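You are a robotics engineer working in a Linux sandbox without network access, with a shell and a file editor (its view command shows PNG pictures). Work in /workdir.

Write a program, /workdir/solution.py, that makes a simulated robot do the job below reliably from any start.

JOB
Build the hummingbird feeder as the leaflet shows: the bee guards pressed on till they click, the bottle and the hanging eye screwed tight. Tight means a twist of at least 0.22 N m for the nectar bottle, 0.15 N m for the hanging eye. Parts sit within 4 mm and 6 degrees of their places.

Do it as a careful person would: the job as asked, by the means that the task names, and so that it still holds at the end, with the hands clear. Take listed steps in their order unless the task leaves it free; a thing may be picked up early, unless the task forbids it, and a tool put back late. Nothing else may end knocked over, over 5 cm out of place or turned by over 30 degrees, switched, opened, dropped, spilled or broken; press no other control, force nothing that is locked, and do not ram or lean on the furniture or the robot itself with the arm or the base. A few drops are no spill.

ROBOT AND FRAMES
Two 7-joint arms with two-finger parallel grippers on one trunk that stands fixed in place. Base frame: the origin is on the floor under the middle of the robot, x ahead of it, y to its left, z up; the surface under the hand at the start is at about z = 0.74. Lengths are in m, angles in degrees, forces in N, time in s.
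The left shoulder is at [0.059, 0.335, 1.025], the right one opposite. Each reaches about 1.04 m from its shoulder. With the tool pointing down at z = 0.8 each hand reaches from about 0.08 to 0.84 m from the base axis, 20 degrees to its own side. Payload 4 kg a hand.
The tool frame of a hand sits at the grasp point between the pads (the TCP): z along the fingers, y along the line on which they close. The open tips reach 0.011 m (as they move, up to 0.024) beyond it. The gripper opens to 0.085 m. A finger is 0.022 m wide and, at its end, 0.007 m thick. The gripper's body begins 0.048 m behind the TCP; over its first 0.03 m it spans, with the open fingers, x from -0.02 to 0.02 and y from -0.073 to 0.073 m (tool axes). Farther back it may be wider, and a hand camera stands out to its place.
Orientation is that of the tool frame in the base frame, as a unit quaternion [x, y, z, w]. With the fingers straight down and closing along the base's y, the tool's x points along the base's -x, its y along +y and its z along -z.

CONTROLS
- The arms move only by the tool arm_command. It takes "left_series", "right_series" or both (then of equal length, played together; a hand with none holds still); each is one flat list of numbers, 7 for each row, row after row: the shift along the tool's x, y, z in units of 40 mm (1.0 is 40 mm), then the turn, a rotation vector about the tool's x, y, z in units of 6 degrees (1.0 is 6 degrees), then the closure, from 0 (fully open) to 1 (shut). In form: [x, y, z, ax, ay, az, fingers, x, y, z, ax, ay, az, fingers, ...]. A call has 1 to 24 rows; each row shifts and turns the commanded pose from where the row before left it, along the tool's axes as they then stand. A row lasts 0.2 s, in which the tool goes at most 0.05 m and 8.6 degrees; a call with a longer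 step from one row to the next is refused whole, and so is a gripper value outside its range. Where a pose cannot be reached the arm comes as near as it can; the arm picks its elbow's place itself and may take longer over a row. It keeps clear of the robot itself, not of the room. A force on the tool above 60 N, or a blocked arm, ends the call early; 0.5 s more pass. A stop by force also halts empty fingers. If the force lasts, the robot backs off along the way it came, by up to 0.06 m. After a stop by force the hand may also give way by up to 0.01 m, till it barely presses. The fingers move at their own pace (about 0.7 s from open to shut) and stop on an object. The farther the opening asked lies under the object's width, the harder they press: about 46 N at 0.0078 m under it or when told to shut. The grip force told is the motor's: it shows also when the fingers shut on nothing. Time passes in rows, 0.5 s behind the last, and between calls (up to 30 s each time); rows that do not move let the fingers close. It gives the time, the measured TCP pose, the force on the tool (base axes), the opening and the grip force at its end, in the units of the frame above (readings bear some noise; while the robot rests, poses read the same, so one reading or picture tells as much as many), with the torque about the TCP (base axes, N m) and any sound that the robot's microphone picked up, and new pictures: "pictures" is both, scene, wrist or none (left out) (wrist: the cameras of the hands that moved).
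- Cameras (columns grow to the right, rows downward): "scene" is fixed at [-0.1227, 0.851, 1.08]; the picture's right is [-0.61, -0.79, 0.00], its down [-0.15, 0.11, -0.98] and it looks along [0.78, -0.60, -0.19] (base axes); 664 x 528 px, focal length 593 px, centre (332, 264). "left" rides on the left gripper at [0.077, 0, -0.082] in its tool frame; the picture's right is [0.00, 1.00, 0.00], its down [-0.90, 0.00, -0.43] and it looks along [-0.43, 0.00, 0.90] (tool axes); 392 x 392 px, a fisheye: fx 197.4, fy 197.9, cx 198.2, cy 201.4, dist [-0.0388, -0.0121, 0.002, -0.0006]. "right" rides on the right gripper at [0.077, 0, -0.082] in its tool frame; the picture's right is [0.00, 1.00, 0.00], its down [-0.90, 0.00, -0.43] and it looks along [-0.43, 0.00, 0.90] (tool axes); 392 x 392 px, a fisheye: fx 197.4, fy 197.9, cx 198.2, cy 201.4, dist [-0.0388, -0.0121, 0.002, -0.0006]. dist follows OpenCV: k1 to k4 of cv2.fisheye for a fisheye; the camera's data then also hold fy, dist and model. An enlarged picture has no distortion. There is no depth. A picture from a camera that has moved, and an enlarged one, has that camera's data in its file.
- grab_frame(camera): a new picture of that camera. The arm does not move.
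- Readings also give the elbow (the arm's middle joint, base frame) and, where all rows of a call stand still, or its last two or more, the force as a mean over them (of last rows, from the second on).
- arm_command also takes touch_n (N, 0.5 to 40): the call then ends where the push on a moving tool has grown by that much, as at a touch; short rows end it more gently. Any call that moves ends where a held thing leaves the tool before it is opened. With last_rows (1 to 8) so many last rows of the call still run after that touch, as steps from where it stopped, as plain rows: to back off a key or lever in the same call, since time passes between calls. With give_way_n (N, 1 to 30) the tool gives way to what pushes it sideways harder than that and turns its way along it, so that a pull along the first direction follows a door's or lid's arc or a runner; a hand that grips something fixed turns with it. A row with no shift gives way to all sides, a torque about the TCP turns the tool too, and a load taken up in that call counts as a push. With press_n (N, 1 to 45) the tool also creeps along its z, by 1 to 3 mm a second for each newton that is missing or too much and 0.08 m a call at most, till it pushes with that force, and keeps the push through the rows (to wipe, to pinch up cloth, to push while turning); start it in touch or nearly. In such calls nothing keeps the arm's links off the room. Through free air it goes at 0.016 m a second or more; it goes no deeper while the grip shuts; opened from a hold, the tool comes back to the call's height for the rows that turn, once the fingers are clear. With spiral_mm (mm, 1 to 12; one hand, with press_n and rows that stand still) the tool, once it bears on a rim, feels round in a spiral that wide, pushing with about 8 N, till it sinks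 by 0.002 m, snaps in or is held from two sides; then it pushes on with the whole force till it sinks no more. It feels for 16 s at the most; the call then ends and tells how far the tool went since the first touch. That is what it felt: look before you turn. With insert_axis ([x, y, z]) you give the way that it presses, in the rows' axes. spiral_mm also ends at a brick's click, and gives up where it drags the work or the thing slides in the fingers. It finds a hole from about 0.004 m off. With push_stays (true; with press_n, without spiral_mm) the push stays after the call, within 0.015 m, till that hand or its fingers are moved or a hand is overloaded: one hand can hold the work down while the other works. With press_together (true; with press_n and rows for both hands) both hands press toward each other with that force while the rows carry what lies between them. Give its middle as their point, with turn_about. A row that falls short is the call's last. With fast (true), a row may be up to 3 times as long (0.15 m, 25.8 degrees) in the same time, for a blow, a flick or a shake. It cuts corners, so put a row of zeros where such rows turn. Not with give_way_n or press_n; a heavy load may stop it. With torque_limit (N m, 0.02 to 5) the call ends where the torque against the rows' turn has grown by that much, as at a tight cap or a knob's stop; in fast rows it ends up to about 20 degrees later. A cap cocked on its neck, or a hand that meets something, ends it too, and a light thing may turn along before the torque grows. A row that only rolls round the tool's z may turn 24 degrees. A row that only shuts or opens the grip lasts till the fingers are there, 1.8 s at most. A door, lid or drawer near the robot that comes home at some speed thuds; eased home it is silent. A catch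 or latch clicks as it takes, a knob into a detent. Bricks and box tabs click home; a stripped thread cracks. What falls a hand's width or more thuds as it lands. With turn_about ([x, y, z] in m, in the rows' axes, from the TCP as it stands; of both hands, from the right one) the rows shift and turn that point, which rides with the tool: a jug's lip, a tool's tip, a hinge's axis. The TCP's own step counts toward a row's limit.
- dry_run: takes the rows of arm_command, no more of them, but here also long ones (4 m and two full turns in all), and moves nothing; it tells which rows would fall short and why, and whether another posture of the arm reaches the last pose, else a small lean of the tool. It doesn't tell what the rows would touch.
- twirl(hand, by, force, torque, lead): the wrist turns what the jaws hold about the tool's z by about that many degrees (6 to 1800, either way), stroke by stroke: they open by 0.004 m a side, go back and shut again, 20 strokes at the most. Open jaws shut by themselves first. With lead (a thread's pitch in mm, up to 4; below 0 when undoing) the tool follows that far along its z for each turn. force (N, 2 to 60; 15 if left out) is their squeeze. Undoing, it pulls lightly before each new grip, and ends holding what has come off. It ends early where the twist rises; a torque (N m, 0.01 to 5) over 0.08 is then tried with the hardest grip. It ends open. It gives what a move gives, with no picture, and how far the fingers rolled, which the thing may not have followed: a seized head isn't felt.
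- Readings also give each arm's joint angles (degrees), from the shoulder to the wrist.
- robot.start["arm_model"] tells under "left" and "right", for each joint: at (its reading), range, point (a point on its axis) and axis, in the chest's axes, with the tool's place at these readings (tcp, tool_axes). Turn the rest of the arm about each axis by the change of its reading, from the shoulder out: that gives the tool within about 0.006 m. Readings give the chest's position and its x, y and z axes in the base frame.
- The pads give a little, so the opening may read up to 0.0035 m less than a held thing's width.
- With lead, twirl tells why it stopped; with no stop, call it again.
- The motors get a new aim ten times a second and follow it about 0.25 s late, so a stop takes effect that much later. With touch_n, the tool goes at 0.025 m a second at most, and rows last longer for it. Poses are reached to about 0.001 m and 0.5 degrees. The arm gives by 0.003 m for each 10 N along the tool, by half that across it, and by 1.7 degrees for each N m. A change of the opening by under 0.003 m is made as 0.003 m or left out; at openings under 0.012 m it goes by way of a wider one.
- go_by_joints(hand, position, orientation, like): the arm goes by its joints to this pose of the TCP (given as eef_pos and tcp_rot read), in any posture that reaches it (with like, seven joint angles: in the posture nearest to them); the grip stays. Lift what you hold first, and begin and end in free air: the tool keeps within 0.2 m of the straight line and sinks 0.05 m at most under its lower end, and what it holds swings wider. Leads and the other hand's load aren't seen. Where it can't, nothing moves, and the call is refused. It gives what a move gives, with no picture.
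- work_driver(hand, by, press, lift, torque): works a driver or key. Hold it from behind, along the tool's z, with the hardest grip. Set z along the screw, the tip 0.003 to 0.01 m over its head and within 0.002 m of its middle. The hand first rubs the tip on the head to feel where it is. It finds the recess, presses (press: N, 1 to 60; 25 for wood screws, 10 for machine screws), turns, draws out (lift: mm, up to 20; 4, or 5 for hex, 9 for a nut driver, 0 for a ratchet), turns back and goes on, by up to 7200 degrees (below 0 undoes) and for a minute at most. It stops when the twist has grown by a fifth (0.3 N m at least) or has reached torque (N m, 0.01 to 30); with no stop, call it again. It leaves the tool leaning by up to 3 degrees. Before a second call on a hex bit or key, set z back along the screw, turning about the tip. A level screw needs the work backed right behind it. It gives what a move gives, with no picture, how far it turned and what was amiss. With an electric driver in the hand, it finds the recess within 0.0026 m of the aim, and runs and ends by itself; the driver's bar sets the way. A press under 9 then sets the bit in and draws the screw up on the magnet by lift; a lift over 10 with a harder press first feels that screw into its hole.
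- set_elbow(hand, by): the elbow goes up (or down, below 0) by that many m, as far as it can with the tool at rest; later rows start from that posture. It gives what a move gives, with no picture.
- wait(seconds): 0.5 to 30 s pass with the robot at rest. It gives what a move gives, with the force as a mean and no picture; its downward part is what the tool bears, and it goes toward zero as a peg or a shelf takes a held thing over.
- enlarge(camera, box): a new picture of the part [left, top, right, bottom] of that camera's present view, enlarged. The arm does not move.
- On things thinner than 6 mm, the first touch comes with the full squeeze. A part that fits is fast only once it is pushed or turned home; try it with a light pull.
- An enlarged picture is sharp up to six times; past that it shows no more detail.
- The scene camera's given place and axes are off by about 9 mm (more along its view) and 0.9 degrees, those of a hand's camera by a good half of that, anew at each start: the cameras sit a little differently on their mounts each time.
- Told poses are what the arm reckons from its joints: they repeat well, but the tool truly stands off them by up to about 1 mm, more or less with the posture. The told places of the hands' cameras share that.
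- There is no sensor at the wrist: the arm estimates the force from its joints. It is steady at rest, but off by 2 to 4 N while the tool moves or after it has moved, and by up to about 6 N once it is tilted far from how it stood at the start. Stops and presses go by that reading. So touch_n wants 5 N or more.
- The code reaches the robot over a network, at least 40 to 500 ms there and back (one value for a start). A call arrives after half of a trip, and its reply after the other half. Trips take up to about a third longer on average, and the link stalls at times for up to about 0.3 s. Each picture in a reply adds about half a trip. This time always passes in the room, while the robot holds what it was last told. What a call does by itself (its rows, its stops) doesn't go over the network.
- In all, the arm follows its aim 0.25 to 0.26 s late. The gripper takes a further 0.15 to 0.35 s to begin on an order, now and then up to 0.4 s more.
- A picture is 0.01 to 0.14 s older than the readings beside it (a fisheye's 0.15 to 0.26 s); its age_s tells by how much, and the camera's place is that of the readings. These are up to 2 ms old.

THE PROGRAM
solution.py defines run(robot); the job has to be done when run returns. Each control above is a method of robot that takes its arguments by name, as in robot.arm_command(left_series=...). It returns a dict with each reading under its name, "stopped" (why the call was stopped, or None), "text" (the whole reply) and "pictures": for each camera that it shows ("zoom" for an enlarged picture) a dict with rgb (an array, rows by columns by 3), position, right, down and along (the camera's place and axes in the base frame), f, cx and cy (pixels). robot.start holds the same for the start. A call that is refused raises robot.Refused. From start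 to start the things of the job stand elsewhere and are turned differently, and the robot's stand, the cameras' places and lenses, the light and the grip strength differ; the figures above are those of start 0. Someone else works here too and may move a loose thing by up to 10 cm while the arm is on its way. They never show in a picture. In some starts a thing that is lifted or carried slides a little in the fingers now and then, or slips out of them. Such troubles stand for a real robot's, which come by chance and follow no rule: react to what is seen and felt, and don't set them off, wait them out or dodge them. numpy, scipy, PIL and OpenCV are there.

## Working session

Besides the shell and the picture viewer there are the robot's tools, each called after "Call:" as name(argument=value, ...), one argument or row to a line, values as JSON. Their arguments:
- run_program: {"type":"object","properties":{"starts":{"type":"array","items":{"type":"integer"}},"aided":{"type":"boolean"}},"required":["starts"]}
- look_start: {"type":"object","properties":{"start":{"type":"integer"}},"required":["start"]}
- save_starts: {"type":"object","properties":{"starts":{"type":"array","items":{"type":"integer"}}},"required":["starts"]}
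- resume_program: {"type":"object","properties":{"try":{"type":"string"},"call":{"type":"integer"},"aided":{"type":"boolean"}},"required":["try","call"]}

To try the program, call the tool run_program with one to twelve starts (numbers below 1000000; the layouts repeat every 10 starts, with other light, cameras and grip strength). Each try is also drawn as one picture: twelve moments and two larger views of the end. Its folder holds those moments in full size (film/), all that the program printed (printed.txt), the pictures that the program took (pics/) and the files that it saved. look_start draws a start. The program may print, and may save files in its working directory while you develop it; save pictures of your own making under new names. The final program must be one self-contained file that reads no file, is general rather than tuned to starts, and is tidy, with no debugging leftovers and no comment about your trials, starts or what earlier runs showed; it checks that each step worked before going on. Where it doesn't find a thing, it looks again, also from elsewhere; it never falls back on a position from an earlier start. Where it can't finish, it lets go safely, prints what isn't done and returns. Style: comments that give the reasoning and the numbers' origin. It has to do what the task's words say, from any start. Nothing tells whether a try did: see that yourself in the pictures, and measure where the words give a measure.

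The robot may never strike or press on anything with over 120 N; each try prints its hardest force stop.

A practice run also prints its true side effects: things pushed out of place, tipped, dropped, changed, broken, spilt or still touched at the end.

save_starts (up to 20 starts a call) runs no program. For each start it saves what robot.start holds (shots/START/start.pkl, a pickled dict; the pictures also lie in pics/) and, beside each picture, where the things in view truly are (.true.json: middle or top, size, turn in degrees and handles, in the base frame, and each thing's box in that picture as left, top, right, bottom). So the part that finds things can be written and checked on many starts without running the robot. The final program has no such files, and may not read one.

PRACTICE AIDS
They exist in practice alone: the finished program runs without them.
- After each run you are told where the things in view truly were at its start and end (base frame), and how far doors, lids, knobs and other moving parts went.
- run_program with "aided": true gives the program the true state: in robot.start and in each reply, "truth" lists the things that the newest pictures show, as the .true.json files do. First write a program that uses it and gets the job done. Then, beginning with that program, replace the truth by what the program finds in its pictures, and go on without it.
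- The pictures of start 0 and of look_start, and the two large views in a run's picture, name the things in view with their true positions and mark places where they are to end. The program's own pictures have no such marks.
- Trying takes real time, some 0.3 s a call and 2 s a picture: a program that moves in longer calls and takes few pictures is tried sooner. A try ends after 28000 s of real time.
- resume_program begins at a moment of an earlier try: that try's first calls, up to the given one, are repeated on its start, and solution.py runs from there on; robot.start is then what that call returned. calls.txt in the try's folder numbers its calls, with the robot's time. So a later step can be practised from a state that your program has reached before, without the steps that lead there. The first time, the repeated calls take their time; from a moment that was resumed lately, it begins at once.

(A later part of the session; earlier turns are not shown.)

```bash
cd /workdir; cat src/1_base* src/2_shapes*
```

```text
"""Builds the hummingbird feeder in the leaflet's order.

The hand cameras find each part by its colour and fit its outline to it. The
part in the fingers and the place it goes to are measured in the same picture,
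and every step is checked by eye or by feel before the next one begins.
Lengths are in m and angles in degrees, unless marked as mm.
"""
from contextlib import suppress
from dataclasses import dataclass, field
from functools import cached_property, lru_cache
from itertools import product

import cv2
import numpy as np
from scipy.spatial.transform import Rotation

MM = 1e-3
UP = np.array([0.0, 0.0, 1.0])
FLAT = np.array([1.0, 1.0, 0.0])


class Trouble(Exception):
    """A step did not go as planned; the job looks again and retries it."""


# ---------------------------------------------------------------- geometry

def spin(vector):
    """Rotation matrix of a rotation vector in degrees."""
    return cv2.Rodrigues(np.radians(np.asarray(vector, float)))[0]


def turn_of(R):
    """Rotation vector of a rotation matrix, in degrees."""
    return np.degrees(Rotation.from_matrix(R).as_rotvec())


def level(azimuth):
    """The level unit vector with that azimuth."""
    return np.array([np.cos(np.radians(azimuth)), np.sin(np.radians(azimuth)), 0.0])


def azimuth(vector):
    return np.degrees(np.arctan2(vector[1], vector[0]))


def nearest(angle, to, period=360):
    """The angle plus that multiple of the period which brings it nearest to another."""
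    return to + (angle - to + period / 2) % period - period / 2


def aim(side, tilt=0):
    """Tool axes with the camera towards the azimuth side and the fingers tilted that way from straight down."""
    return spin(UP * side) @ spin((0, -tilt, 0)) @ np.diag([1.0, -1.0, -1.0])


def swing(start, end):
    """The smallest rotation that takes one direction into another, as a rotation vector."""
    pivot = np.cross(start, end)
    sine = np.linalg.norm(pivot)
    return pivot * np.degrees(np.arctan2(sine, start @ end)) / max(sine, 1e-9)


def apart(a, b):
    """Distance as seen from above."""
    return float(np.hypot(a[0] - b[0], a[1] - b[1]))


def ramp(value, low, high):
    return np.clip((value - low) / (high - low), 0, 1)


@dataclass
class Pose:
    p: np.ndarray
    R: np.ndarray = field(default_factory=lambda: np.eye(3))

    def __matmul__(self, other):
        return Pose(self.p + self.R @ other.p, self.R @ other.R)

    def __add__(self, shift):
        return Pose(self.p + shift, self.R)

    def __call__(self, points):
        return np.asarray(points) @ self.R.T + self.p

    def inverse(self):
        return Pose(-self.R.T @ self.p, self.R.T)

    def nudged(self, step):
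        """Shifted by step[:3] and turned about its own origin by step[3:6], both in base axes."""
        return Pose(self.p + step[:3], spin(step[3:6]) @ self.R)

    def turned(self, vector, about):
        """Turned by that rotation vector about a point, both in the base frame."""
        return Pose(about + spin(vector) @ (self.p - about), spin(vector) @ self.R)

    def near(self, other, distance, angle):
        return np.linalg.norm(self.p - other.p) < distance and np.linalg.norm(turn_of(self.R.T @ other.R)) < angle

    @property
    def axis(self):
        return self.R[:, 2]

    @property
    def lean(self):
        """Angle between its z and the vertical."""
        return float(np.degrees(np.arccos(np.clip(self.R[2, 2], -1, 1))))

    @property
    def yaw(self):
        return azimuth(self.R[:, 0])


# ------------------------------------------------------------------ shapes
# Sizes in mm, measured on close pictures of the parts. A part's frame has its
# origin in the middle of its foot and z along its axis, as it sits on the feeder.

def lathe(profile, at=(0, 0), sides=24):
    """Corners of a convex turned solid; the profile holds (radius, height) pairs."""
    angles = np.arange(sides) * 2 * np.pi / sides
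    return np.array([[at[0] + r * np.cos(a), at[1] + r * np.sin(a), z]
                     for r, z in profile for a in angles]) * MM


def hoop(section, sides=32):
    """A ring with that cross-section, cut into convex wedges."""
    rims = lathe(section, sides=sides).reshape(len(section), sides, 3)
    return [np.vstack([rims[:, k - 1], rims[:, k]]) for k in range(sides)]


def box(xs, ys, zs):
    return np.array([[x, y, z] for x in xs for y in ys for z in zs]) * MM


def tube(radius, middle, height):
    """Cross-section of a round tube, for hoop()."""
    return [(middle + radius * np.cos(a), height + radius * np.sin(a)) for a in np.arange(12) * np.pi / 6]


def fives(radius):
    """Five places on a circle, the first one on the x axis."""
    return [radius * level(72 * k)[:2] for k in range(5)]


@dataclass(eq=False)
class Shape:
    solids: dict                                  # colour -> convex solids of that colour
    creases: list = field(default_factory=list)   # (x, y, z, radius): rims that show only by their shading
    period: float = 0                             # it looks the same after this turn; 0 if it is round

    @cached_property
    def pieces(self):
        return [solid for solids in self.solids.values() for solid in solids]

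    @cached_property
    def corners(self):
        return np.vstack(self.pieces)

    @cached_property
    def middle(self):
        heights = self.corners[:, 2] if self.solids else np.array(self.creases)[:, 2] * MM
        return UP * (heights.min() + heights.max()) / 2

    @cached_property
    def radius(self):
        return float(np.linalg.norm(self.corners - self.middle, axis=1).max())

    @property
    def turns(self):
        """The turns about its axis that a search has to try."""
        return np.arange(-0.5, 0.5, 1 / 12) * self.period if self.period else (0,)

    def resting(self, middle, floor, lean=0, yaw=0):
        """Its pose on a floor of that height, with its middle over that point and its axis leaning towards the yaw."""
        return self.lying_as(spin(UP * yaw) @ spin((0, lean, 0)), middle, floor)

    def lying_as(self, R, middle, floor):
        return Pose((middle - R @ self.middle) * FLAT + UP * (floor - (self.corners @ R[2]).min()), R)


def moved(solid, vector, at=(0, 0, 0)):
    return Pose(np.array(at) * MM, spin(vector))(solid)


TABLE = 0.74
DECK, DECK_RADIUS, POST_CIRCLE, RING_RADIUS = 0.030, 0.066, 0.046, 0.102

# What the parts go over, with heights counted from the table.
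POST = Shape({}, [(0, 0, 54, 3.0), (0, 0, 52.7, 3.9)])
NECK = Shape({}, [(0, 0, 50, 11.6), (0, 0, 50, 8.8)])
STUD = Shape({'yellow': [lathe([(3, 171), (3, 180), (2.4, 181)], sides=16)]})
POSTS = Shape({}, [(*at, 54, 3.0) for at in fives(46)] + NECK.creases, 72)

BASE = Shape({'red': [lathe([(72, 0), (73.9, 4), (73.9, 8)], sides=64), lathe([(13, 30), (13, 50)]),
                      lathe([(66, 8), (66, 26), (65, 29), (62, 30)], sides=64)]
              + [lathe([(4, 30), (4, 54)], at, 12) for at in fives(46)]},
             POSTS.creases, 72)
RING = Shape({'green': [lathe([(73, 0), (73, 13)], sides=48)]
              + hoop([(95.35, 7.3), (101.7, 7.3), (101.7, 11.3), (95.35, 11.3)], 40)
              + [moved(box((70, 97), (-4.3, 4.3), (7.4, 10.6)), UP * 72 * k) for k in range(5)]}, period=72)
GASKET = Shape({'black': hoop([(13.8, 0), (19.9, 0), (19.9, 6), (13.8, 6)])})
FLOWER = Shape({'white': [lathe([(9.6, 0), (9.6, 10)]), lathe([(15.4, 10.2), (12, 14)], sides=40)]
                + [lathe([(8.7, 11.15), (8.7, 14)], at) for at in fives(7.57)]}, [(0, 0, 14, 4.4)], 72)
DOME = lathe([(7.6, 0), (7.6, 10.3), (7.1, 12), (4.3, 14), (1.5, 15)])
GUARD = Shape({'yellow': [DOME], 'shade': [DOME]})   # its glossy rim loses its colour, but not its edge
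CAP = Shape({'red': [lathe([(18, 115)], sides=32)]})   # all that shows clearly of a standing bottle
COLLAR = lathe([(21.2, 0), (21.2, 15)])
WALL = lathe([(12.7, 15.8), (29, 43.6), (29, 107.6), (27, 112), (20.5, 115)], sides=32)
BOTTLE = Shape({'red': [COLLAR], 'clear': [COLLAR, WALL * [28 / 29, 28 / 29, 1]], 'shade': [COLLAR, WALL],
                'yellow': [lathe([(3, 115), (3, 145)], sides=12)]})
MOAT = Shape({'red': [lathe([(25, 0), (26.8, 20)], sides=40)]}, [(0, 0, 20, 23.65), (0, 0, 20, 7.95), (0, 0, 20, 3.6)])
NUT = lathe([(10.6, 0), (10.6, 9.3), (3, 14.6)])
EYE = Shape({'yellow': [NUT] + [moved(wedge, (0, 90, 0), (0, 0, 28)) for wedge in hoop(tube(2.6, 12.35, 0), 24)],
             'shade': [NUT]}, period=180)


def fingertip(opening):
    """How far the tips stand beyond the TCP; the fingers swing on links 57 mm long."""
    return np.sqrt(0.05715 ** 2 - (min(opening, 0.086) / 2 - 0.0049) ** 2) - 0.0326


def hand_boxes(opening):
    """The fingers, their links and the palm at that opening, as (x, y, z) ranges in mm in the tool's frame."""
    y, z = opening / 2 / MM, fingertip(opening) / MM
    finger = [((-11, 11), (y + 0.5, y + 7.5), (z - 38, z)),
              ((-13.5, 13.5), (y + 7, y + 14), (z - 40, z - 13)),
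              ((-19.5, 19.5), (y + 2, y + 31), (-50, z - 38))]
    wide = 64 + y / 4.7
    return (finger + [(xs, (-ys[1], -ys[0]), zs) for xs, ys, zs in finger]
            + [((-20, 20), (-wide, wide), (-95, -48)), ((-37, 37), (-43, 43), (-145, -78))])


# Out of the camera's sight: the camera with its bracket, the plug opposite, and the wrist.
WRIST_BOXES = [((55, 99), (-22, 22), (-110, -66)), ((-66, -30), (-25, 25), (-140, -85)),
               ((30, 87), (-45, 45), (-185, -110)), ((-48, 48), (-48, 48), (-340, -145))]


@lru_cache
def hand_points(opening_mm):
    """Points about 8 mm apart on the surface of the hand and wrist, in the tool's frame."""
    clouds = []
    for ranges in hand_boxes(opening_mm * MM) + WRIST_BOXES:
        grid = np.stack(np.meshgrid(*[np.linspace(a, b, 2 + int((b - a) / 9)) for a, b in ranges]), -1).reshape(-1, 3)
        clouds.append(grid[np.any((grid == grid.min(axis=0)) | (grid == grid.max(axis=0)), axis=1)])
    return np.vstack(clouds) * MM
```

```bash
cd /workdir; cat src/3_vision*
```

```text
# ------------------------------------------------------------------ vision

class View:
    """One picture of a hand camera, with the camera's corrected place."""

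    def __init__(self, picture, tool, opening, mount):
        self.picture, self.tool, self.opening = picture, tool, opening
        self.size = np.array(picture['rgb'].shape[1::-1])
        self.focal = np.array([picture['f'], picture.get('fy', picture['f'])])
        self.middle = np.array([picture['cx'], picture['cy']])
        self.lens = picture['dist'] if picture.get('model') == 'fisheye' else None
        self.mount(mount)
        self.smooth = cv2.GaussianBlur(picture['rgb'].astype(np.float32), (0, 0), 0.8)
        # Ratios of the channels hardly change in the hand's shadow. The 4 keeps noise in the dark small.
        log = np.log(self.smooth + 4)
        self.redness = log[..., 0] - log[..., 1]
        self.yellowness = log[..., 1] - log[..., 2]
        self.tints = {}

    def mount(self, error):
        """Corrects the told place of the camera by a shift and a turn in the tool's axes."""
        told = np.array([self.picture[name] for name in ('right', 'down', 'along')])
        self.eye = self.picture['position'] + self.tool.R @ error[:3]
        self.axes = told @ spin(self.tool.R @ error[3:]).T

    @cached_property
    def hidden(self):
        """Mask of what the hand covers, and of the dark corners round a fisheye picture."""
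        mask = self.paint([box(*ranges) for ranges in hand_boxes(self.opening)], self.tool, 1)
        if self.lens is not None:
            columns, rows = np.meshgrid(*map(np.arange, self.size))
            mask[np.hypot(columns - self.middle[0], rows - self.middle[1]) > 1.03 * self.focal[0]] = 1
        return mask

    def project(self, points):
        d = (np.asarray(points) - self.eye) @ self.axes.T
        if self.lens is None:
            return d[..., :2] / np.maximum(d[..., 2:], 0.005) * self.focal + self.middle
        side = np.linalg.norm(d[..., :2], axis=-1, keepdims=True) + 1e-12
        angle = np.arctan2(side, d[..., 2:])
        bent = angle * np.polyval([*self.lens[::-1], 1], angle ** 2)
        return d[..., :2] / side * bent * self.focal + self.middle

    def meet(self, pixel, height):
        """Where the ray through that pixel reaches that height."""
        flat = (np.asarray(pixel, float) - self.middle) / self.focal
        if self.lens is not None:
            flat = cv2.fisheye.undistortPoints(flat.reshape(1, 1, 2), np.eye(3), np.array(self.lens))[0, 0]
        ray = flat @ self.axes[:2] + self.axes[2]
        return self.eye + ray * (height - self.eye[2]) / min(ray[2], -1e-3)

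    def scale(self, point):
        """Pixels per metre at that point."""
        step = self.project([point, point + self.axes[0] * MM, point + self.axes[1] * MM])
        return float(np.linalg.norm(step[1:] - step[0], axis=1).mean() / MM)

    def tint(self, colour):
        """How well each pixel fits that colour: about 0 on wood, about 1 on the part."""
        if colour not in self.tints:
            # (redness, yellowness): wood (0.21, 0.48), white (0.05, 0.1), red (over 0.8, 0.05),
            # yellow and brass (0.3, over 1), green (under -0.2, 0.4), the bottle's wall (0.3, 0.15).
            a, b, rgb = self.redness, self.yellowness, self.smooth
            tint = {
                'red': lambda: (a - 0.4 * b - 0.15) / 0.5,
                'yellow': lambda: (b + 1.5 * np.minimum(a, 0) - 0.58) / 0.5,
                'green': lambda: (0.15 - a) / 0.35,
                'white': lambda: (0.44 - np.hypot(a - 0.05, b - 0.08)) / 0.3 * ramp(rgb[..., 2], 25, 45),
                'black': lambda: np.log(100 / (rgb[..., 0] + 8)) / 0.7,
                'clear': lambda: (0.42 - b) / 0.2,
                'wood': lambda: (0.24 - np.hypot(a - 0.22, (b - 0.52) * 0.8)) / 0.1,
                'shade': lambda: np.log(rgb @ [0.5, 1, 1] + 50) / 0.1,
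            }[colour]().astype(np.float32)
            self.tints[colour] = tint if colour in ('shade', 'black') else np.clip(tint, -0.2, 1.6)
        return self.tints[colour]

    def patches(self, colour):
        """Masks of the connected patches that are clearly of that colour."""
        a, b = self.redness, self.yellowness
        mask = {
            'red': lambda: self.tint('red') > 0.7,
            'yellow': lambda: self.tint('yellow') > 0.5,
            'green': lambda: (a < -0.02) & (b > 0.25),
            'white': lambda: (self.tint('white') > 0.85) & (a < 0.15) & (self.smooth[..., 0] > 60),
            'black': lambda: (self.tint('black') > 0.6) & (np.abs(a) < 0.25) & (b < 0.36),
            'clear': lambda: (b < 0.3) & (a > 0.14) & (a < 0.7),
        }[colour]() & (self.hidden == 0)
        mask = mask.astype(np.uint8)
        if colour == 'clear':   # the blurred rim of every red thing has this colour too
            mask = cv2.morphologyEx(mask, cv2.MORPH_OPEN, np.ones((4, 4), np.uint8))
        count, labels, stats, _ = cv2.connectedComponentsWithStats(cv2.dilate(mask, np.ones((3, 3), np.uint8)))
        return [(labels == k) & (mask > 0) for k in range(1, count) if stats[k, cv2.CC_STAT_AREA] >= 45]

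    def paint(self, solids, pose, grow=0):
        """Mask of the solids at that pose, grown by so many pixels."""
        mask = np.zeros(self.size[::-1], np.uint8)
        for solid in solids:
            hull = cv2.convexHull(np.clip(self.project(pose(solid)) * 16, -1e5, 1e5).astype(np.int32))
            cv2.fillConvexPoly(mask, hull, 1, shift=4)
        return cv2.dilate(mask, np.ones((2 * grow + 1,) * 2, np.uint8)) if grow else mask

    def hide(self, shape, pose):
        """Leaves a part in the fingers out of all later searches in this picture."""
        own = np.any([self.tint(colour) > 0.3 for colour in shape.solids], axis=0)
        self.hidden |= cv2.dilate(self.paint(shape.pieces, pose, 3) & own, np.ones((5, 5), np.uint8))

    def sees(self, pixels):
        """Whether these pixels lie in the picture and are not hidden by the hand."""
        inside = np.all((pixels > 2) & (pixels < self.size - 3), axis=-1)
        return inside & (pick(self.hidden, pixels) == 0)


def pick(image, pixels):
    """The image's values at the nearest pixels."""
    column = np.clip(np.rint(pixels[..., 0]).astype(int), 0, image.shape[1] - 1)
    row = np.clip(np.rint(pixels[..., 1]).astype(int), 0, image.shape[0] - 1)
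    return image[row, column]


@dataclass
class Contour:
    colour: str
    points: np.ndarray     # in the part's frame
    pixels: np.ndarray
    normals: np.ndarray    # in the picture, pointing out of the part

    def __getitem__(self, keep):
        return Contour(self.colour, self.points[keep], self.pixels[keep], self.normals[keep])


def outline(view, shape, pose, spacing=4.0):
    """The visible silhouette of each colour of the shape, and its creases, as points about so many pixels apart."""
    groups = [(colour, solids, True) for colour, solids in shape.solids.items()]
    if shape.creases:
        groups.append(('shade', [lathe([(r, z)], (x, y), 32) for x, y, z, r in shape.creases], False))
    contours = []
    for colour, solids, merge in groups:
        ends = []
        for solid in solids:
            order = cv2.convexHull(view.project(pose(solid)).astype(np.float32), returnPoints=False)[:, 0]
            ends.append(np.stack([solid[order], solid[np.roll(order, -1)]], axis=1))
        ends = np.concatenate(ends)
        sides = np.diff(view.project(pose(ends)), axis=1)[:, 0]
        length = np.clip(np.linalg.norm(sides, axis=1), 1e-6, 500)
        run = np.cumsum(length)
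        along = np.arange(spacing / 2, run[-1], spacing)
        side = np.searchsorted(run, along)
        share = ((run[side] - along) / length[side])[:, None]
        points = ends[side, 0] * share + ends[side, 1] * (1 - share)
        normals = sides[side, ::-1] * [1, -1] / length[side, None]
        contour = Contour(colour, points, view.project(pose(points)), normals)
        keep = view.sees(contour.pixels)
        if merge and len(solids) > 1:
            keep &= pick(view.paint(solids, pose), contour.pixels + 1.6 * normals) == 0
        if keep.any():
            contours.append(contour[keep])
    return contours


def drop(view, contour, pixels, gap):
    """How clearly the contour's colour ends at these pixels, from 0 to 1; a crease counts either way round."""
    tint, step = view.tint(contour.colour), gap * contour.normals[:, None]
    change = pick(tint, pixels - step) - pick(tint, pixels + step)
    return np.clip(np.abs(change) if contour.colour == 'shade' else change, 0, 1)


def slide(view, contours, reach):
    """The shift in the picture, up to so many pixels, at which the contours fit best, and how well."""
    every = max(1, sum(len(c.pixels) for c in contours) // 150)
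    thin = [c[::every] for c in contours]
    shift = np.zeros(2)
    while True:   # from coarse to fine
        gap = max(1.2, reach / 10)
        steps = np.arange(-int(reach / gap), int(reach / gap) + 1) * gap
        shifts = np.stack(np.meshgrid(steps, steps), axis=-1).reshape(-1, 2)
        score = np.concatenate([drop(view, c, c.pixels[:, None] + shift + shifts, max(gap, 1.5)) for c in thin]).mean(0)
        best = np.argmax(score - 0.02 * np.linalg.norm(shifts, axis=1) / max(reach, 1))
        shift, reach = shift + shifts[best], 2 * gap
        if gap < 1.6:
            return shift, score[best]


def find_edges(view, contour, reach):
    """For each contour point: how far along its normal the nearest clear edge lies, and how clear it is."""
    steps = np.arange(-np.ceil(reach) - 2, np.ceil(reach) + 3)
    where = (contour.pixels[:, None] + steps[:, None] * contour.normals[:, None]).astype(np.float32)
    profile = cv2.remap(view.tint(contour.colour), where[..., 0], where[..., 1], cv2.INTER_LINEAR,
                        borderMode=cv2.BORDER_REPLICATE)
    fall, steps = profile[:, :-2] - profile[:, 2:], steps[1:-1]
    if contour.colour == 'shade':
        fall = np.abs(fall)
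    peak = (fall[:, 1:-1] >= fall[:, :-2]) & (fall[:, 1:-1] >= fall[:, 2:])
    merit = peak * np.sqrt(np.maximum(fall[:, 1:-1], 0)) * np.exp(-0.5 * (steps[1:-1] / reach) ** 2)
    best = 1 + np.argmax(merit, axis=1)
    left, top, right = (fall[np.arange(len(fall)), best + k] for k in (-1, 0, 1))
    offset = steps[best] + np.clip(0.5 * (right - left) / np.maximum(2 * top - left - right, 1e-3), -1, 1)
    return offset, ramp(top, 0.12, 0.45) * (top >= np.maximum(left, right))


@dataclass
class Edges:
    """Edges found in one view, with the points of the shape that they belong to."""
    view: View
    points: np.ndarray
    pixels: np.ndarray
    normals: np.ndarray
    weight: np.ndarray

    def miss(self, pose):
        """Pixels by which each edge lies outside the shape at that pose."""
        return np.sum((self.pixels - self.view.project(pose(self.points))) * self.normals, axis=1)


def gather(view, contours, found):
    """Joins the contours with the (offset, weight) found for each."""
    return Edges(view, np.concatenate([c.points for c in contours]),
                 np.concatenate([c.pixels + offset[:, None] * c.normals for c, (offset, _) in zip(contours, found)]),
                 np.concatenate([c.normals for c in contours]), np.concatenate([weight for _, weight in found]))


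def settle(miss, weight, spread, start, tolerance):
    """Robust least squares: the values near zero, within their spreads, for which miss(values) is least.

    Neighbouring edge points err together, so all of them count as 25 readings good to half a pixel.
    """
    values, free = np.array(start, float), np.flatnonzero(spread)
    base = miss(values)
    slopes = np.stack([(miss(values + 0.01 * spread * (np.arange(len(spread)) == k)) - base) / 0.01
                       for k in free], axis=1)
    change = np.zeros(len(free))
    for round_ in range(5):
        left = base + slopes @ change
        trust = weight / (1 + (left / (tolerance * (3 if round_ < 2 else 1))) ** 2) ** 2 * 100 / len(weight)
        change = np.linalg.solve(slopes.T @ (slopes * trust[:, None]) + np.eye(len(free)),
                                 -slopes.T @ (base * trust) - values[free] / spread[free])
    values[free] += change * spread[free]
    return values


@dataclass
class Fit:
    pose: Pose
    support: float = 0.0   # share of the visible outline on which an edge was found
    seen: int = 0          # points of the outline that are in view
    edges: Edges = None


def fit(view, shape, guess, reach, turns=(0,), spread=None):
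    """Fits the shape to the picture, up to reach from the guess and trying these turns about the vertical.

    spread tells how freely it may shift and turn (base axes). By default it keeps its height and lean.
    """
    if spread is None:
        spread = [0.02, 0.02, 0, 0, 0, 15 if shape.period or guess.lean > 20 else 0]
    spread = np.append(spread, 0.7)   # last: pixels by which blur fattens the whole outline
    scale = view.scale(guess(shape.middle))
    tried = []
    for turn in turns:
        pose = guess.turned(UP * turn, guess(shape.middle))
        contours = outline(view, shape, pose, 6.0)
        if contours:
            tried.append((*slide(view, contours, reach * scale), pose, contours))
    if not tried:
        return Fit(guess)
    shift, _, start, contours = max(tried, key=lambda entry: entry[1])
    edges = gather(view, contours, [(c.normals @ shift, np.ones(len(c.pixels))) for c in contours])
    values = np.zeros(7)
    # A part that may turn can be off by some degrees yet, which moves its far ends most.
    first = 2.5 + (0.07 * np.ptp(edges.pixels, axis=0).max() / 2 if spread[3:6].any() else 0)
    for search in (None, first, (first + 2) / 2, 2.0):
        if search:
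            contours = outline(view, shape, start.nudged(values))
            if not contours:
                return Fit(guess)
            edges = gather(view, contours, [find_edges(view, c, search) for c in contours])
        values = settle(lambda v: edges.miss(start.nudged(v)) - v[6], edges.weight, spread, values,
                        search / 2 if search else 100)
    pose = start.nudged(values)
    close = np.abs(edges.miss(pose) - values[6]) < max(1.2, 0.35 * MM * scale)
    return Fit(pose, float(np.mean(close * edges.weight)), len(close), edges)


def calibrate(sightings, pose, mount):
    """The camera's mount error and the part's pose that explain the edges in all views of one upright part."""
    # The mounts are off by some 5 mm and half a degree; the part stands on the table.
    spread = np.array([0.006] * 3 + [0.7] * 3 + [0.02, 0.02, 0, 0, 0, 10, 0.7])

    def miss(values):
        for edges in sightings:
            edges.view.mount(values[:6])
        return np.concatenate([edges.miss(pose.nudged(values[6:12])) - values[12] for edges in sightings])

    weight = np.concatenate([edges.weight for edges in sightings]) * len(sightings)
    values = np.append(mount, np.zeros(7))
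    for tolerance in (100, 3, 1):
        values = settle(miss, weight, spread, values, tolerance)
    return values[:6], pose.nudged(values[6:12]), float(np.median(np.abs(miss(values))))
```

```bash
cd /workdir; cat src/4_room*
```

```text
# ------------------------------------------------------ parts on the table

@dataclass(frozen=True)
class Grip:
    """One way to hold a part, in mm."""
    at: float           # height on the part's axis at which the pads bear
    depth: float        # how far under that point their lowest corner goes
    width: float        # the opening on the part
    wide: float         # the opening that goes round it
    tight: float        # the opening asked to hold it
    aside: float = 0    # a ring is taken by its wall, this far from its axis
    first: float = 0    # the camera stands at this angle to the part's x ...
    step: float = 15    # ... plus a multiple of this
    tilts: tuple = (28, 36, 20, 10, 0)   # best first: at 28 the camera looks straight down on the part's place
    banks: tuple = (0,)   # the hand may lean this far sideways round a lying part, to reach farther
    give: float = 4     # the opening may read this much under the width, as the pads or the part give


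@dataclass(frozen=True)
class Fitting:
    """How a part goes on the feeder, in mm; the heights are those of its foot over the table."""
    spigot: Shape       # what it goes over
    top: float          # the top of that
    entered: float      # under this height it has gone over it, and does not stand on its rim
    seat: float
    clear: float        # it is measured at this height ...
    short: float        # ... and this far short of its place, so that the camera sees both
    release: float      # the opening that lets go of it without touching its neighbours
    pace: float = 4     # it is lowered by this much a row; a narrow hole wants time to centre it


@dataclass(eq=False)
class Kind:
    name: str
    shape: Shape
    colour: str         # the patch of colour by which it is found
    count: int
    leans: tuple        # the leans at which it comes to rest, the likeliest first
    fitting: Fitting = None
    upright: Grip = None
    lying: tuple = ()     # best first
    anchor: Grip = None   # holds the whole feeder by it, from the side
    carry: Grip = None    # takes the place of the upright grip for a move across the table

    def face(self, pose):
        """What can be seen of it from above at that pose."""
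        return CAP if self.shape is BOTTLE and pose.lean < 20 else self.shape


# Hollow plastic and rubber are squeezed by 2 to 3 mm, solid parts as hard as the hand can.
BASE_KIND = Kind('feeder base', BASE, 'red', 1, (0,), anchor=Grip(46, 5, 26, 34, 20, tilts=(20, 10, 28, 36)))
RING_KIND = Kind('perch ring', RING, 'green', 1, (0,), Fitting(POSTS, 30, 12, 8, 62, 0, 20),
                 Grip(8, 5, 7.6, 22, 0, 97.8, 18, 36, (0, 10, 20, 28)))
# Taken by its wall the gasket stays round, but it hugs the inner finger until the neck strips it off.
GASKET_KIND = Kind('gasket', GASKET, 'black', 1, (0,), Fitting(NECK, 50, 56, 30, 64, 30, 23),
                   Grip(6, 4.8, 10.5, 20, 4.5, 13.9, tilts=(0,)), carry=Grip(6, 3.3, 39.8, 50, 17, tilts=(0,), give=23))
FLOWER_KIND = Kind('flower', FLOWER, 'white', 5, (0, 180, 60), Fitting(POST, 54, 34, 30, 63, 22, 38),
                   Grip(12, 8, 31, 45, 28, 0, 18, 36), (Grip(12, 8, 31, 45, 28),))
GUARD_KIND = Kind('bee guard', GUARD, 'yellow', 5, (0, 90, 155), Fitting(POST, 54, 48.5, 44.5, 63, 22, 25, 2.5),
                  Grip(9, 6.3, 15.2, 30, 0), (Grip(11, 6.5, 15.2, 30, 0),),
                  Grip(6.2, 4.2, 15.2, 28, 0, tilts=(70, 60)))
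BOTTLE_KIND = Kind('nectar bottle', BOTTLE, 'clear', 1, (90, 0), Fitting(NECK, 50, 46, 36, 70, 50, 72),
                   Grip(100, 10, 58, 78, 0, tilts=(0,)),
                   (Grip(80, 17, 58, 80, 0), Grip(80, 9, 58, 74, 0, banks=(0, 20, -20))),
                   Grip(48, 4.4, 58, 78, 0, tilts=(80, 70, 60)))
MOAT_KIND = Kind('ant moat', MOAT, 'red', 1, (0, 180, 85), Fitting(STUD, 181, 155, 151, 190, 40, 70),
                 Grip(15, 10, 53, 70, 50), (Grip(13, 10, 53, 70, 50),))
EYE_KIND = Kind('hanging eye', EYE, 'yellow', 1, (105, 0), Fitting(STUD, 181, 177, 171, 190, 20, 42, 2.5),
                Grip(28, 10, 5.2, 24, 0, 0, 90, 180, (0,)),
                (Grip(28, 4.6, 29.9, 48, 26), Grip(4.6, 2, 21.2, 29, 0, banks=(22, -22))))
KINDS = [BOTTLE_KIND, BASE_KIND, RING_KIND, MOAT_KIND, EYE_KIND, GUARD_KIND, FLOWER_KIND, GASKET_KIND]


@dataclass(eq=False)
class Part:
    kind: Kind
    pose: Pose
    sharpness: float = 0   # pixels per metre in the picture that gave its pose
    seat: Pose = None      # its pose on the base, once it is there
    wound: float = 0       # how far it has been screwed on
    done: bool = False     # checked, and clicked or tight if it has to be

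    @property
    def middle(self):
        return self.pose(self.kind.shape.middle)

    @property
    def points(self):
        return self.pose(self.kind.shape.corners)

    @property
    def floor(self):
        return self.points[:, 2].min()


def identify(view, kind, pixel, floor, reach, best=Fit(None)):
    """Fits that kind of part round that pixel, in whichever of its resting poses suits best."""
    shape = kind.shape
    for lean in kind.leans:
        if best.support > 0.75:
            break
        guess = shape.resting(view.meet(pixel, shape.resting(UP, floor, lean)(shape.middle)[2]), floor, lean)
        found = fit(view, kind.face(guess), guess, reach, range(0, 360, 15) if lean % 180 else shape.turns)
        if found.support > best.support + 0.08:   # an unlikelier pose has to be clearly better
            best = found
    return best


class Room:
    """The table as the cameras saw it: its top, the leaflet and the parts."""
    CELL, CORNER, CELLS = 0.0025, np.array([0.25, -0.7]), np.array([380, 660])

    def __init__(self):
        self.forget()

    def forget(self):
        self.parts = []
        self.wood = np.zeros(self.CELLS // 4, bool)
        self.paper = np.zeros(self.CELLS // 4, bool)
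        self.top = np.zeros(self.CELLS, np.uint8)
        self.fixed = np.full(self.CELLS, TABLE, np.float32)

    def loose(self, kind=None):
        return [part for part in self.parts if part.seat is None and kind in (None, part.kind)]

    def mounted(self, *kinds):
        return [part for part in self.parts if part.seat is not None and part.kind in kinds]

    def wants(self, kind):
        return sum(part.done for part in self.mounted(kind)) < kind.count

    def one(self, kind):
        """The best-seen part of that kind, if there is any."""
        found = [part for part in self.parts if part.kind is kind]
        return max(found, key=lambda part: (part.seat is not None, part.sharpness), default=None)

    def cells(self, points):
        index = np.clip(((points[..., :2] - self.CORNER) / self.CELL).astype(int), 0, self.CELLS - 1)
        return index[..., 0], index[..., 1]

    def grid(self, every):
        """The middles of squares that many cells wide, on the table."""
        xs, ys = (self.CORNER[k] + self.CELL * every * (np.arange(self.CELLS[k] // every) + 0.5) for k in (0, 1))
        return np.stack(np.meshgrid(xs, ys, [TABLE], indexing='ij'), axis=-1)[:, :, 0]

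    def chart(self, view):
        """Adds a view from high up to the map of the table top and the leaflet."""
        pixels = view.project(self.grid(4))
        seen = view.sees(pixels)
        self.wood |= seen & (pick(view.tint('wood'), pixels) > 0.5)
        self.paper |= seen & (pick(view.tint('white'), pixels) > 0.7) & (pick(view.smooth[..., 1], pixels) > 100)
        solid = cv2.morphologyEx(self.wood.astype(np.uint8), cv2.MORPH_OPEN, np.ones((3, 3), np.uint8))
        top = np.zeros_like(solid)
        if solid.any():
            cv2.fillConvexPoly(top, cv2.convexHull(cv2.findNonZero(solid)), 1)
        # The leaflet is the one white thing wider than 19 cm. It is 0.26 m high and leans back at 60 to 65 degrees.
        paper = cv2.morphologyEx((self.paper & ~self.wood).astype(np.uint8), cv2.MORPH_CLOSE, np.ones((3, 3), np.uint8))
        paper = np.maximum.accumulate(cv2.morphologyEx(paper & top, cv2.MORPH_OPEN, np.ones((3, 19), np.uint8)), axis=0)
        height = np.minimum(2.2 * 4 * self.CELL * np.cumsum(paper, axis=0), 0.28)
        self.fixed = (TABLE + np.kron(height, np.ones((4, 4)))).astype(np.float32)
        self.top = np.kron(top, np.ones((4, 4), np.uint8))

    def relief(self, margin, parts):
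        """Height of the leaflet and of these parts over each cell, spread sideways by the margin."""
        heights = self.fixed.copy()
        solids = [part.pose(solid) for part in parts for solid in part.kind.shape.pieces]
        for solid in sorted(solids, key=lambda corners: corners[:, 2].max()):
            hull = cv2.convexHull(((solid[:, 1::-1] - self.CORNER[::-1]) / self.CELL * 8 - 4).astype(np.int32))
            cv2.fillConvexPoly(heights, hull, float(solid[:, 2].max()) + 2 * MM, shift=3)
        width = 2 * int(round(margin / self.CELL)) + 1
        return cv2.dilate(heights, cv2.getStructuringElement(cv2.MORPH_ELLIPSE, (width, width)))

    def headroom(self, relief, points):
        """How far the points stay above the relief."""
        return float((points[:, 2] - relief[self.cells(points)]).min())

    def others(self, *parts):
        return [part for part in self.parts if part not in parts]

    def move_base(self, pose):
        self.one(BASE_KIND).pose = pose
        for part in self.parts:
            if part.seat is not None:
                part.pose = pose @ part.seat

    def notice(self, view, held=None):
        """Brings the list of loose parts up to date from that view."""
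        wood = view.tint('wood') > 0.5
        bare = wood & (view.tint('black') < 0)
        for part in self.loose():
            scale = view.scale(part.middle)
            if part is not held and scale > 600 and view.sees(view.project(part.points)).all():
                if bare[view.paint(part.kind.shape.pieces, part.pose, int(0.006 * scale)) > 0].mean() > 0.96:
                    self.parts.remove(part)   # it is no longer where it was
        for colour in dict.fromkeys(kind.colour for kind in KINDS):
            for patch in view.patches(colour):
                if not self.explains(view, patch, colour, held):
                    self.add(self.recognise(view, patch, colour, wood), held)

    def explains(self, view, patch, colour, held):
        """Whether a known part covers the patch, and another look at it would tell nothing new."""
        pixel = np.argwhere(patch).mean(axis=0)[::-1]
        for part in self.parts:
            scale, shape = view.scale(part.middle), part.kind.shape
            if np.linalg.norm(view.project(part.middle) - pixel) > 1.5 * shape.radius * scale:
                continue
            sharper = part.kind.colour == colour and part.seat is None and scale > 1.4 * part.sharpness
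            if (part is held or not sharper) and (colour in shape.solids or part.kind is BOTTLE_KIND):
                if view.paint(shape.pieces, part.pose, 1 + int(3 * MM * scale))[patch].mean() > 0.85:
                    return True
        return False

    def recognise(self, view, patch, colour, wood):
        """The part that shows as that patch, if any."""
        hull = cv2.convexHull(cv2.findNonZero(patch.astype(np.uint8)))
        filled = cv2.fillConvexPoly(np.zeros(patch.shape, np.uint8), hull, 1)
        pixel = np.argwhere(filled).mean(axis=0)[::-1]
        base, floor = self.one(BASE_KIND), TABLE
        if base and colour in ('white', 'yellow', 'black'):
            if apart(view.meet(pixel, TABLE + DECK + 0.006), base.pose.p) < DECK_RADIUS:
                floor += DECK
        place = view.meet(pixel, floor + 0.01)
        scale = view.scale(place)
        # Wood round the patch tells a part from its picture on the leaflet and from things on the floor.
        border = (cv2.dilate(filled, np.ones((11, 11), np.uint8)) > filled) & (view.hidden == 0)
        if floor == TABLE and (not border.any() or wood[border].mean() < 0.25 or self.fixed[self.cells(place)] > 0.8):
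            return None
        best, best_score = None, 0.33
        for kind in KINDS:
            # Under 14 pixels across, a guard cannot be told from the eye's nut.
            if kind.colour != colour or 2 * kind.shape.radius * scale < 14 or scale < 280:
                continue
            nominal = view.paint(kind.shape.pieces, kind.shape.resting(place, floor, kind.leans[0])).sum()
            if not 0.4 < filled.sum() / max(nominal, 1) < 2.6:
                continue
            found = identify(view, kind, pixel, floor, 0.3 * kind.shape.radius + 0.002)
            if found.pose and view.sees(view.project(found.pose(kind.shape.corners))).mean() > 0.7:
                covered = view.paint(kind.shape.pieces, found.pose, 1)[patch].mean()
                coloured = np.mean(view.tint(colour)[view.paint(kind.shape.solids[colour], found.pose) > 0] > 0.35)
                score = found.support * covered ** 2 * min(1, coloured / 0.7) ** 2
                if score > best_score:
                    best, best_score = Part(kind, found.pose, scale), score
        return best

    def add(self, new, held):
        """Enters a sighting, as the part that was known at that place if there is one."""
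        if new is None or len(self.mounted(new.kind)) == new.kind.count:
            return
        for part in self.parts:
            near = max(0.015, 0.6 * new.kind.shape.radius)
            if part.kind is new.kind and apart(part.middle, new.middle) < near:
                better = new.sharpness > 0.7 * part.sharpness or apart(part.middle, new.middle) > 0.008
                if better and part.seat is None and part is not held:
                    part.pose, part.sharpness = new.pose, new.sharpness
                return
        self.parts.append(new)
```

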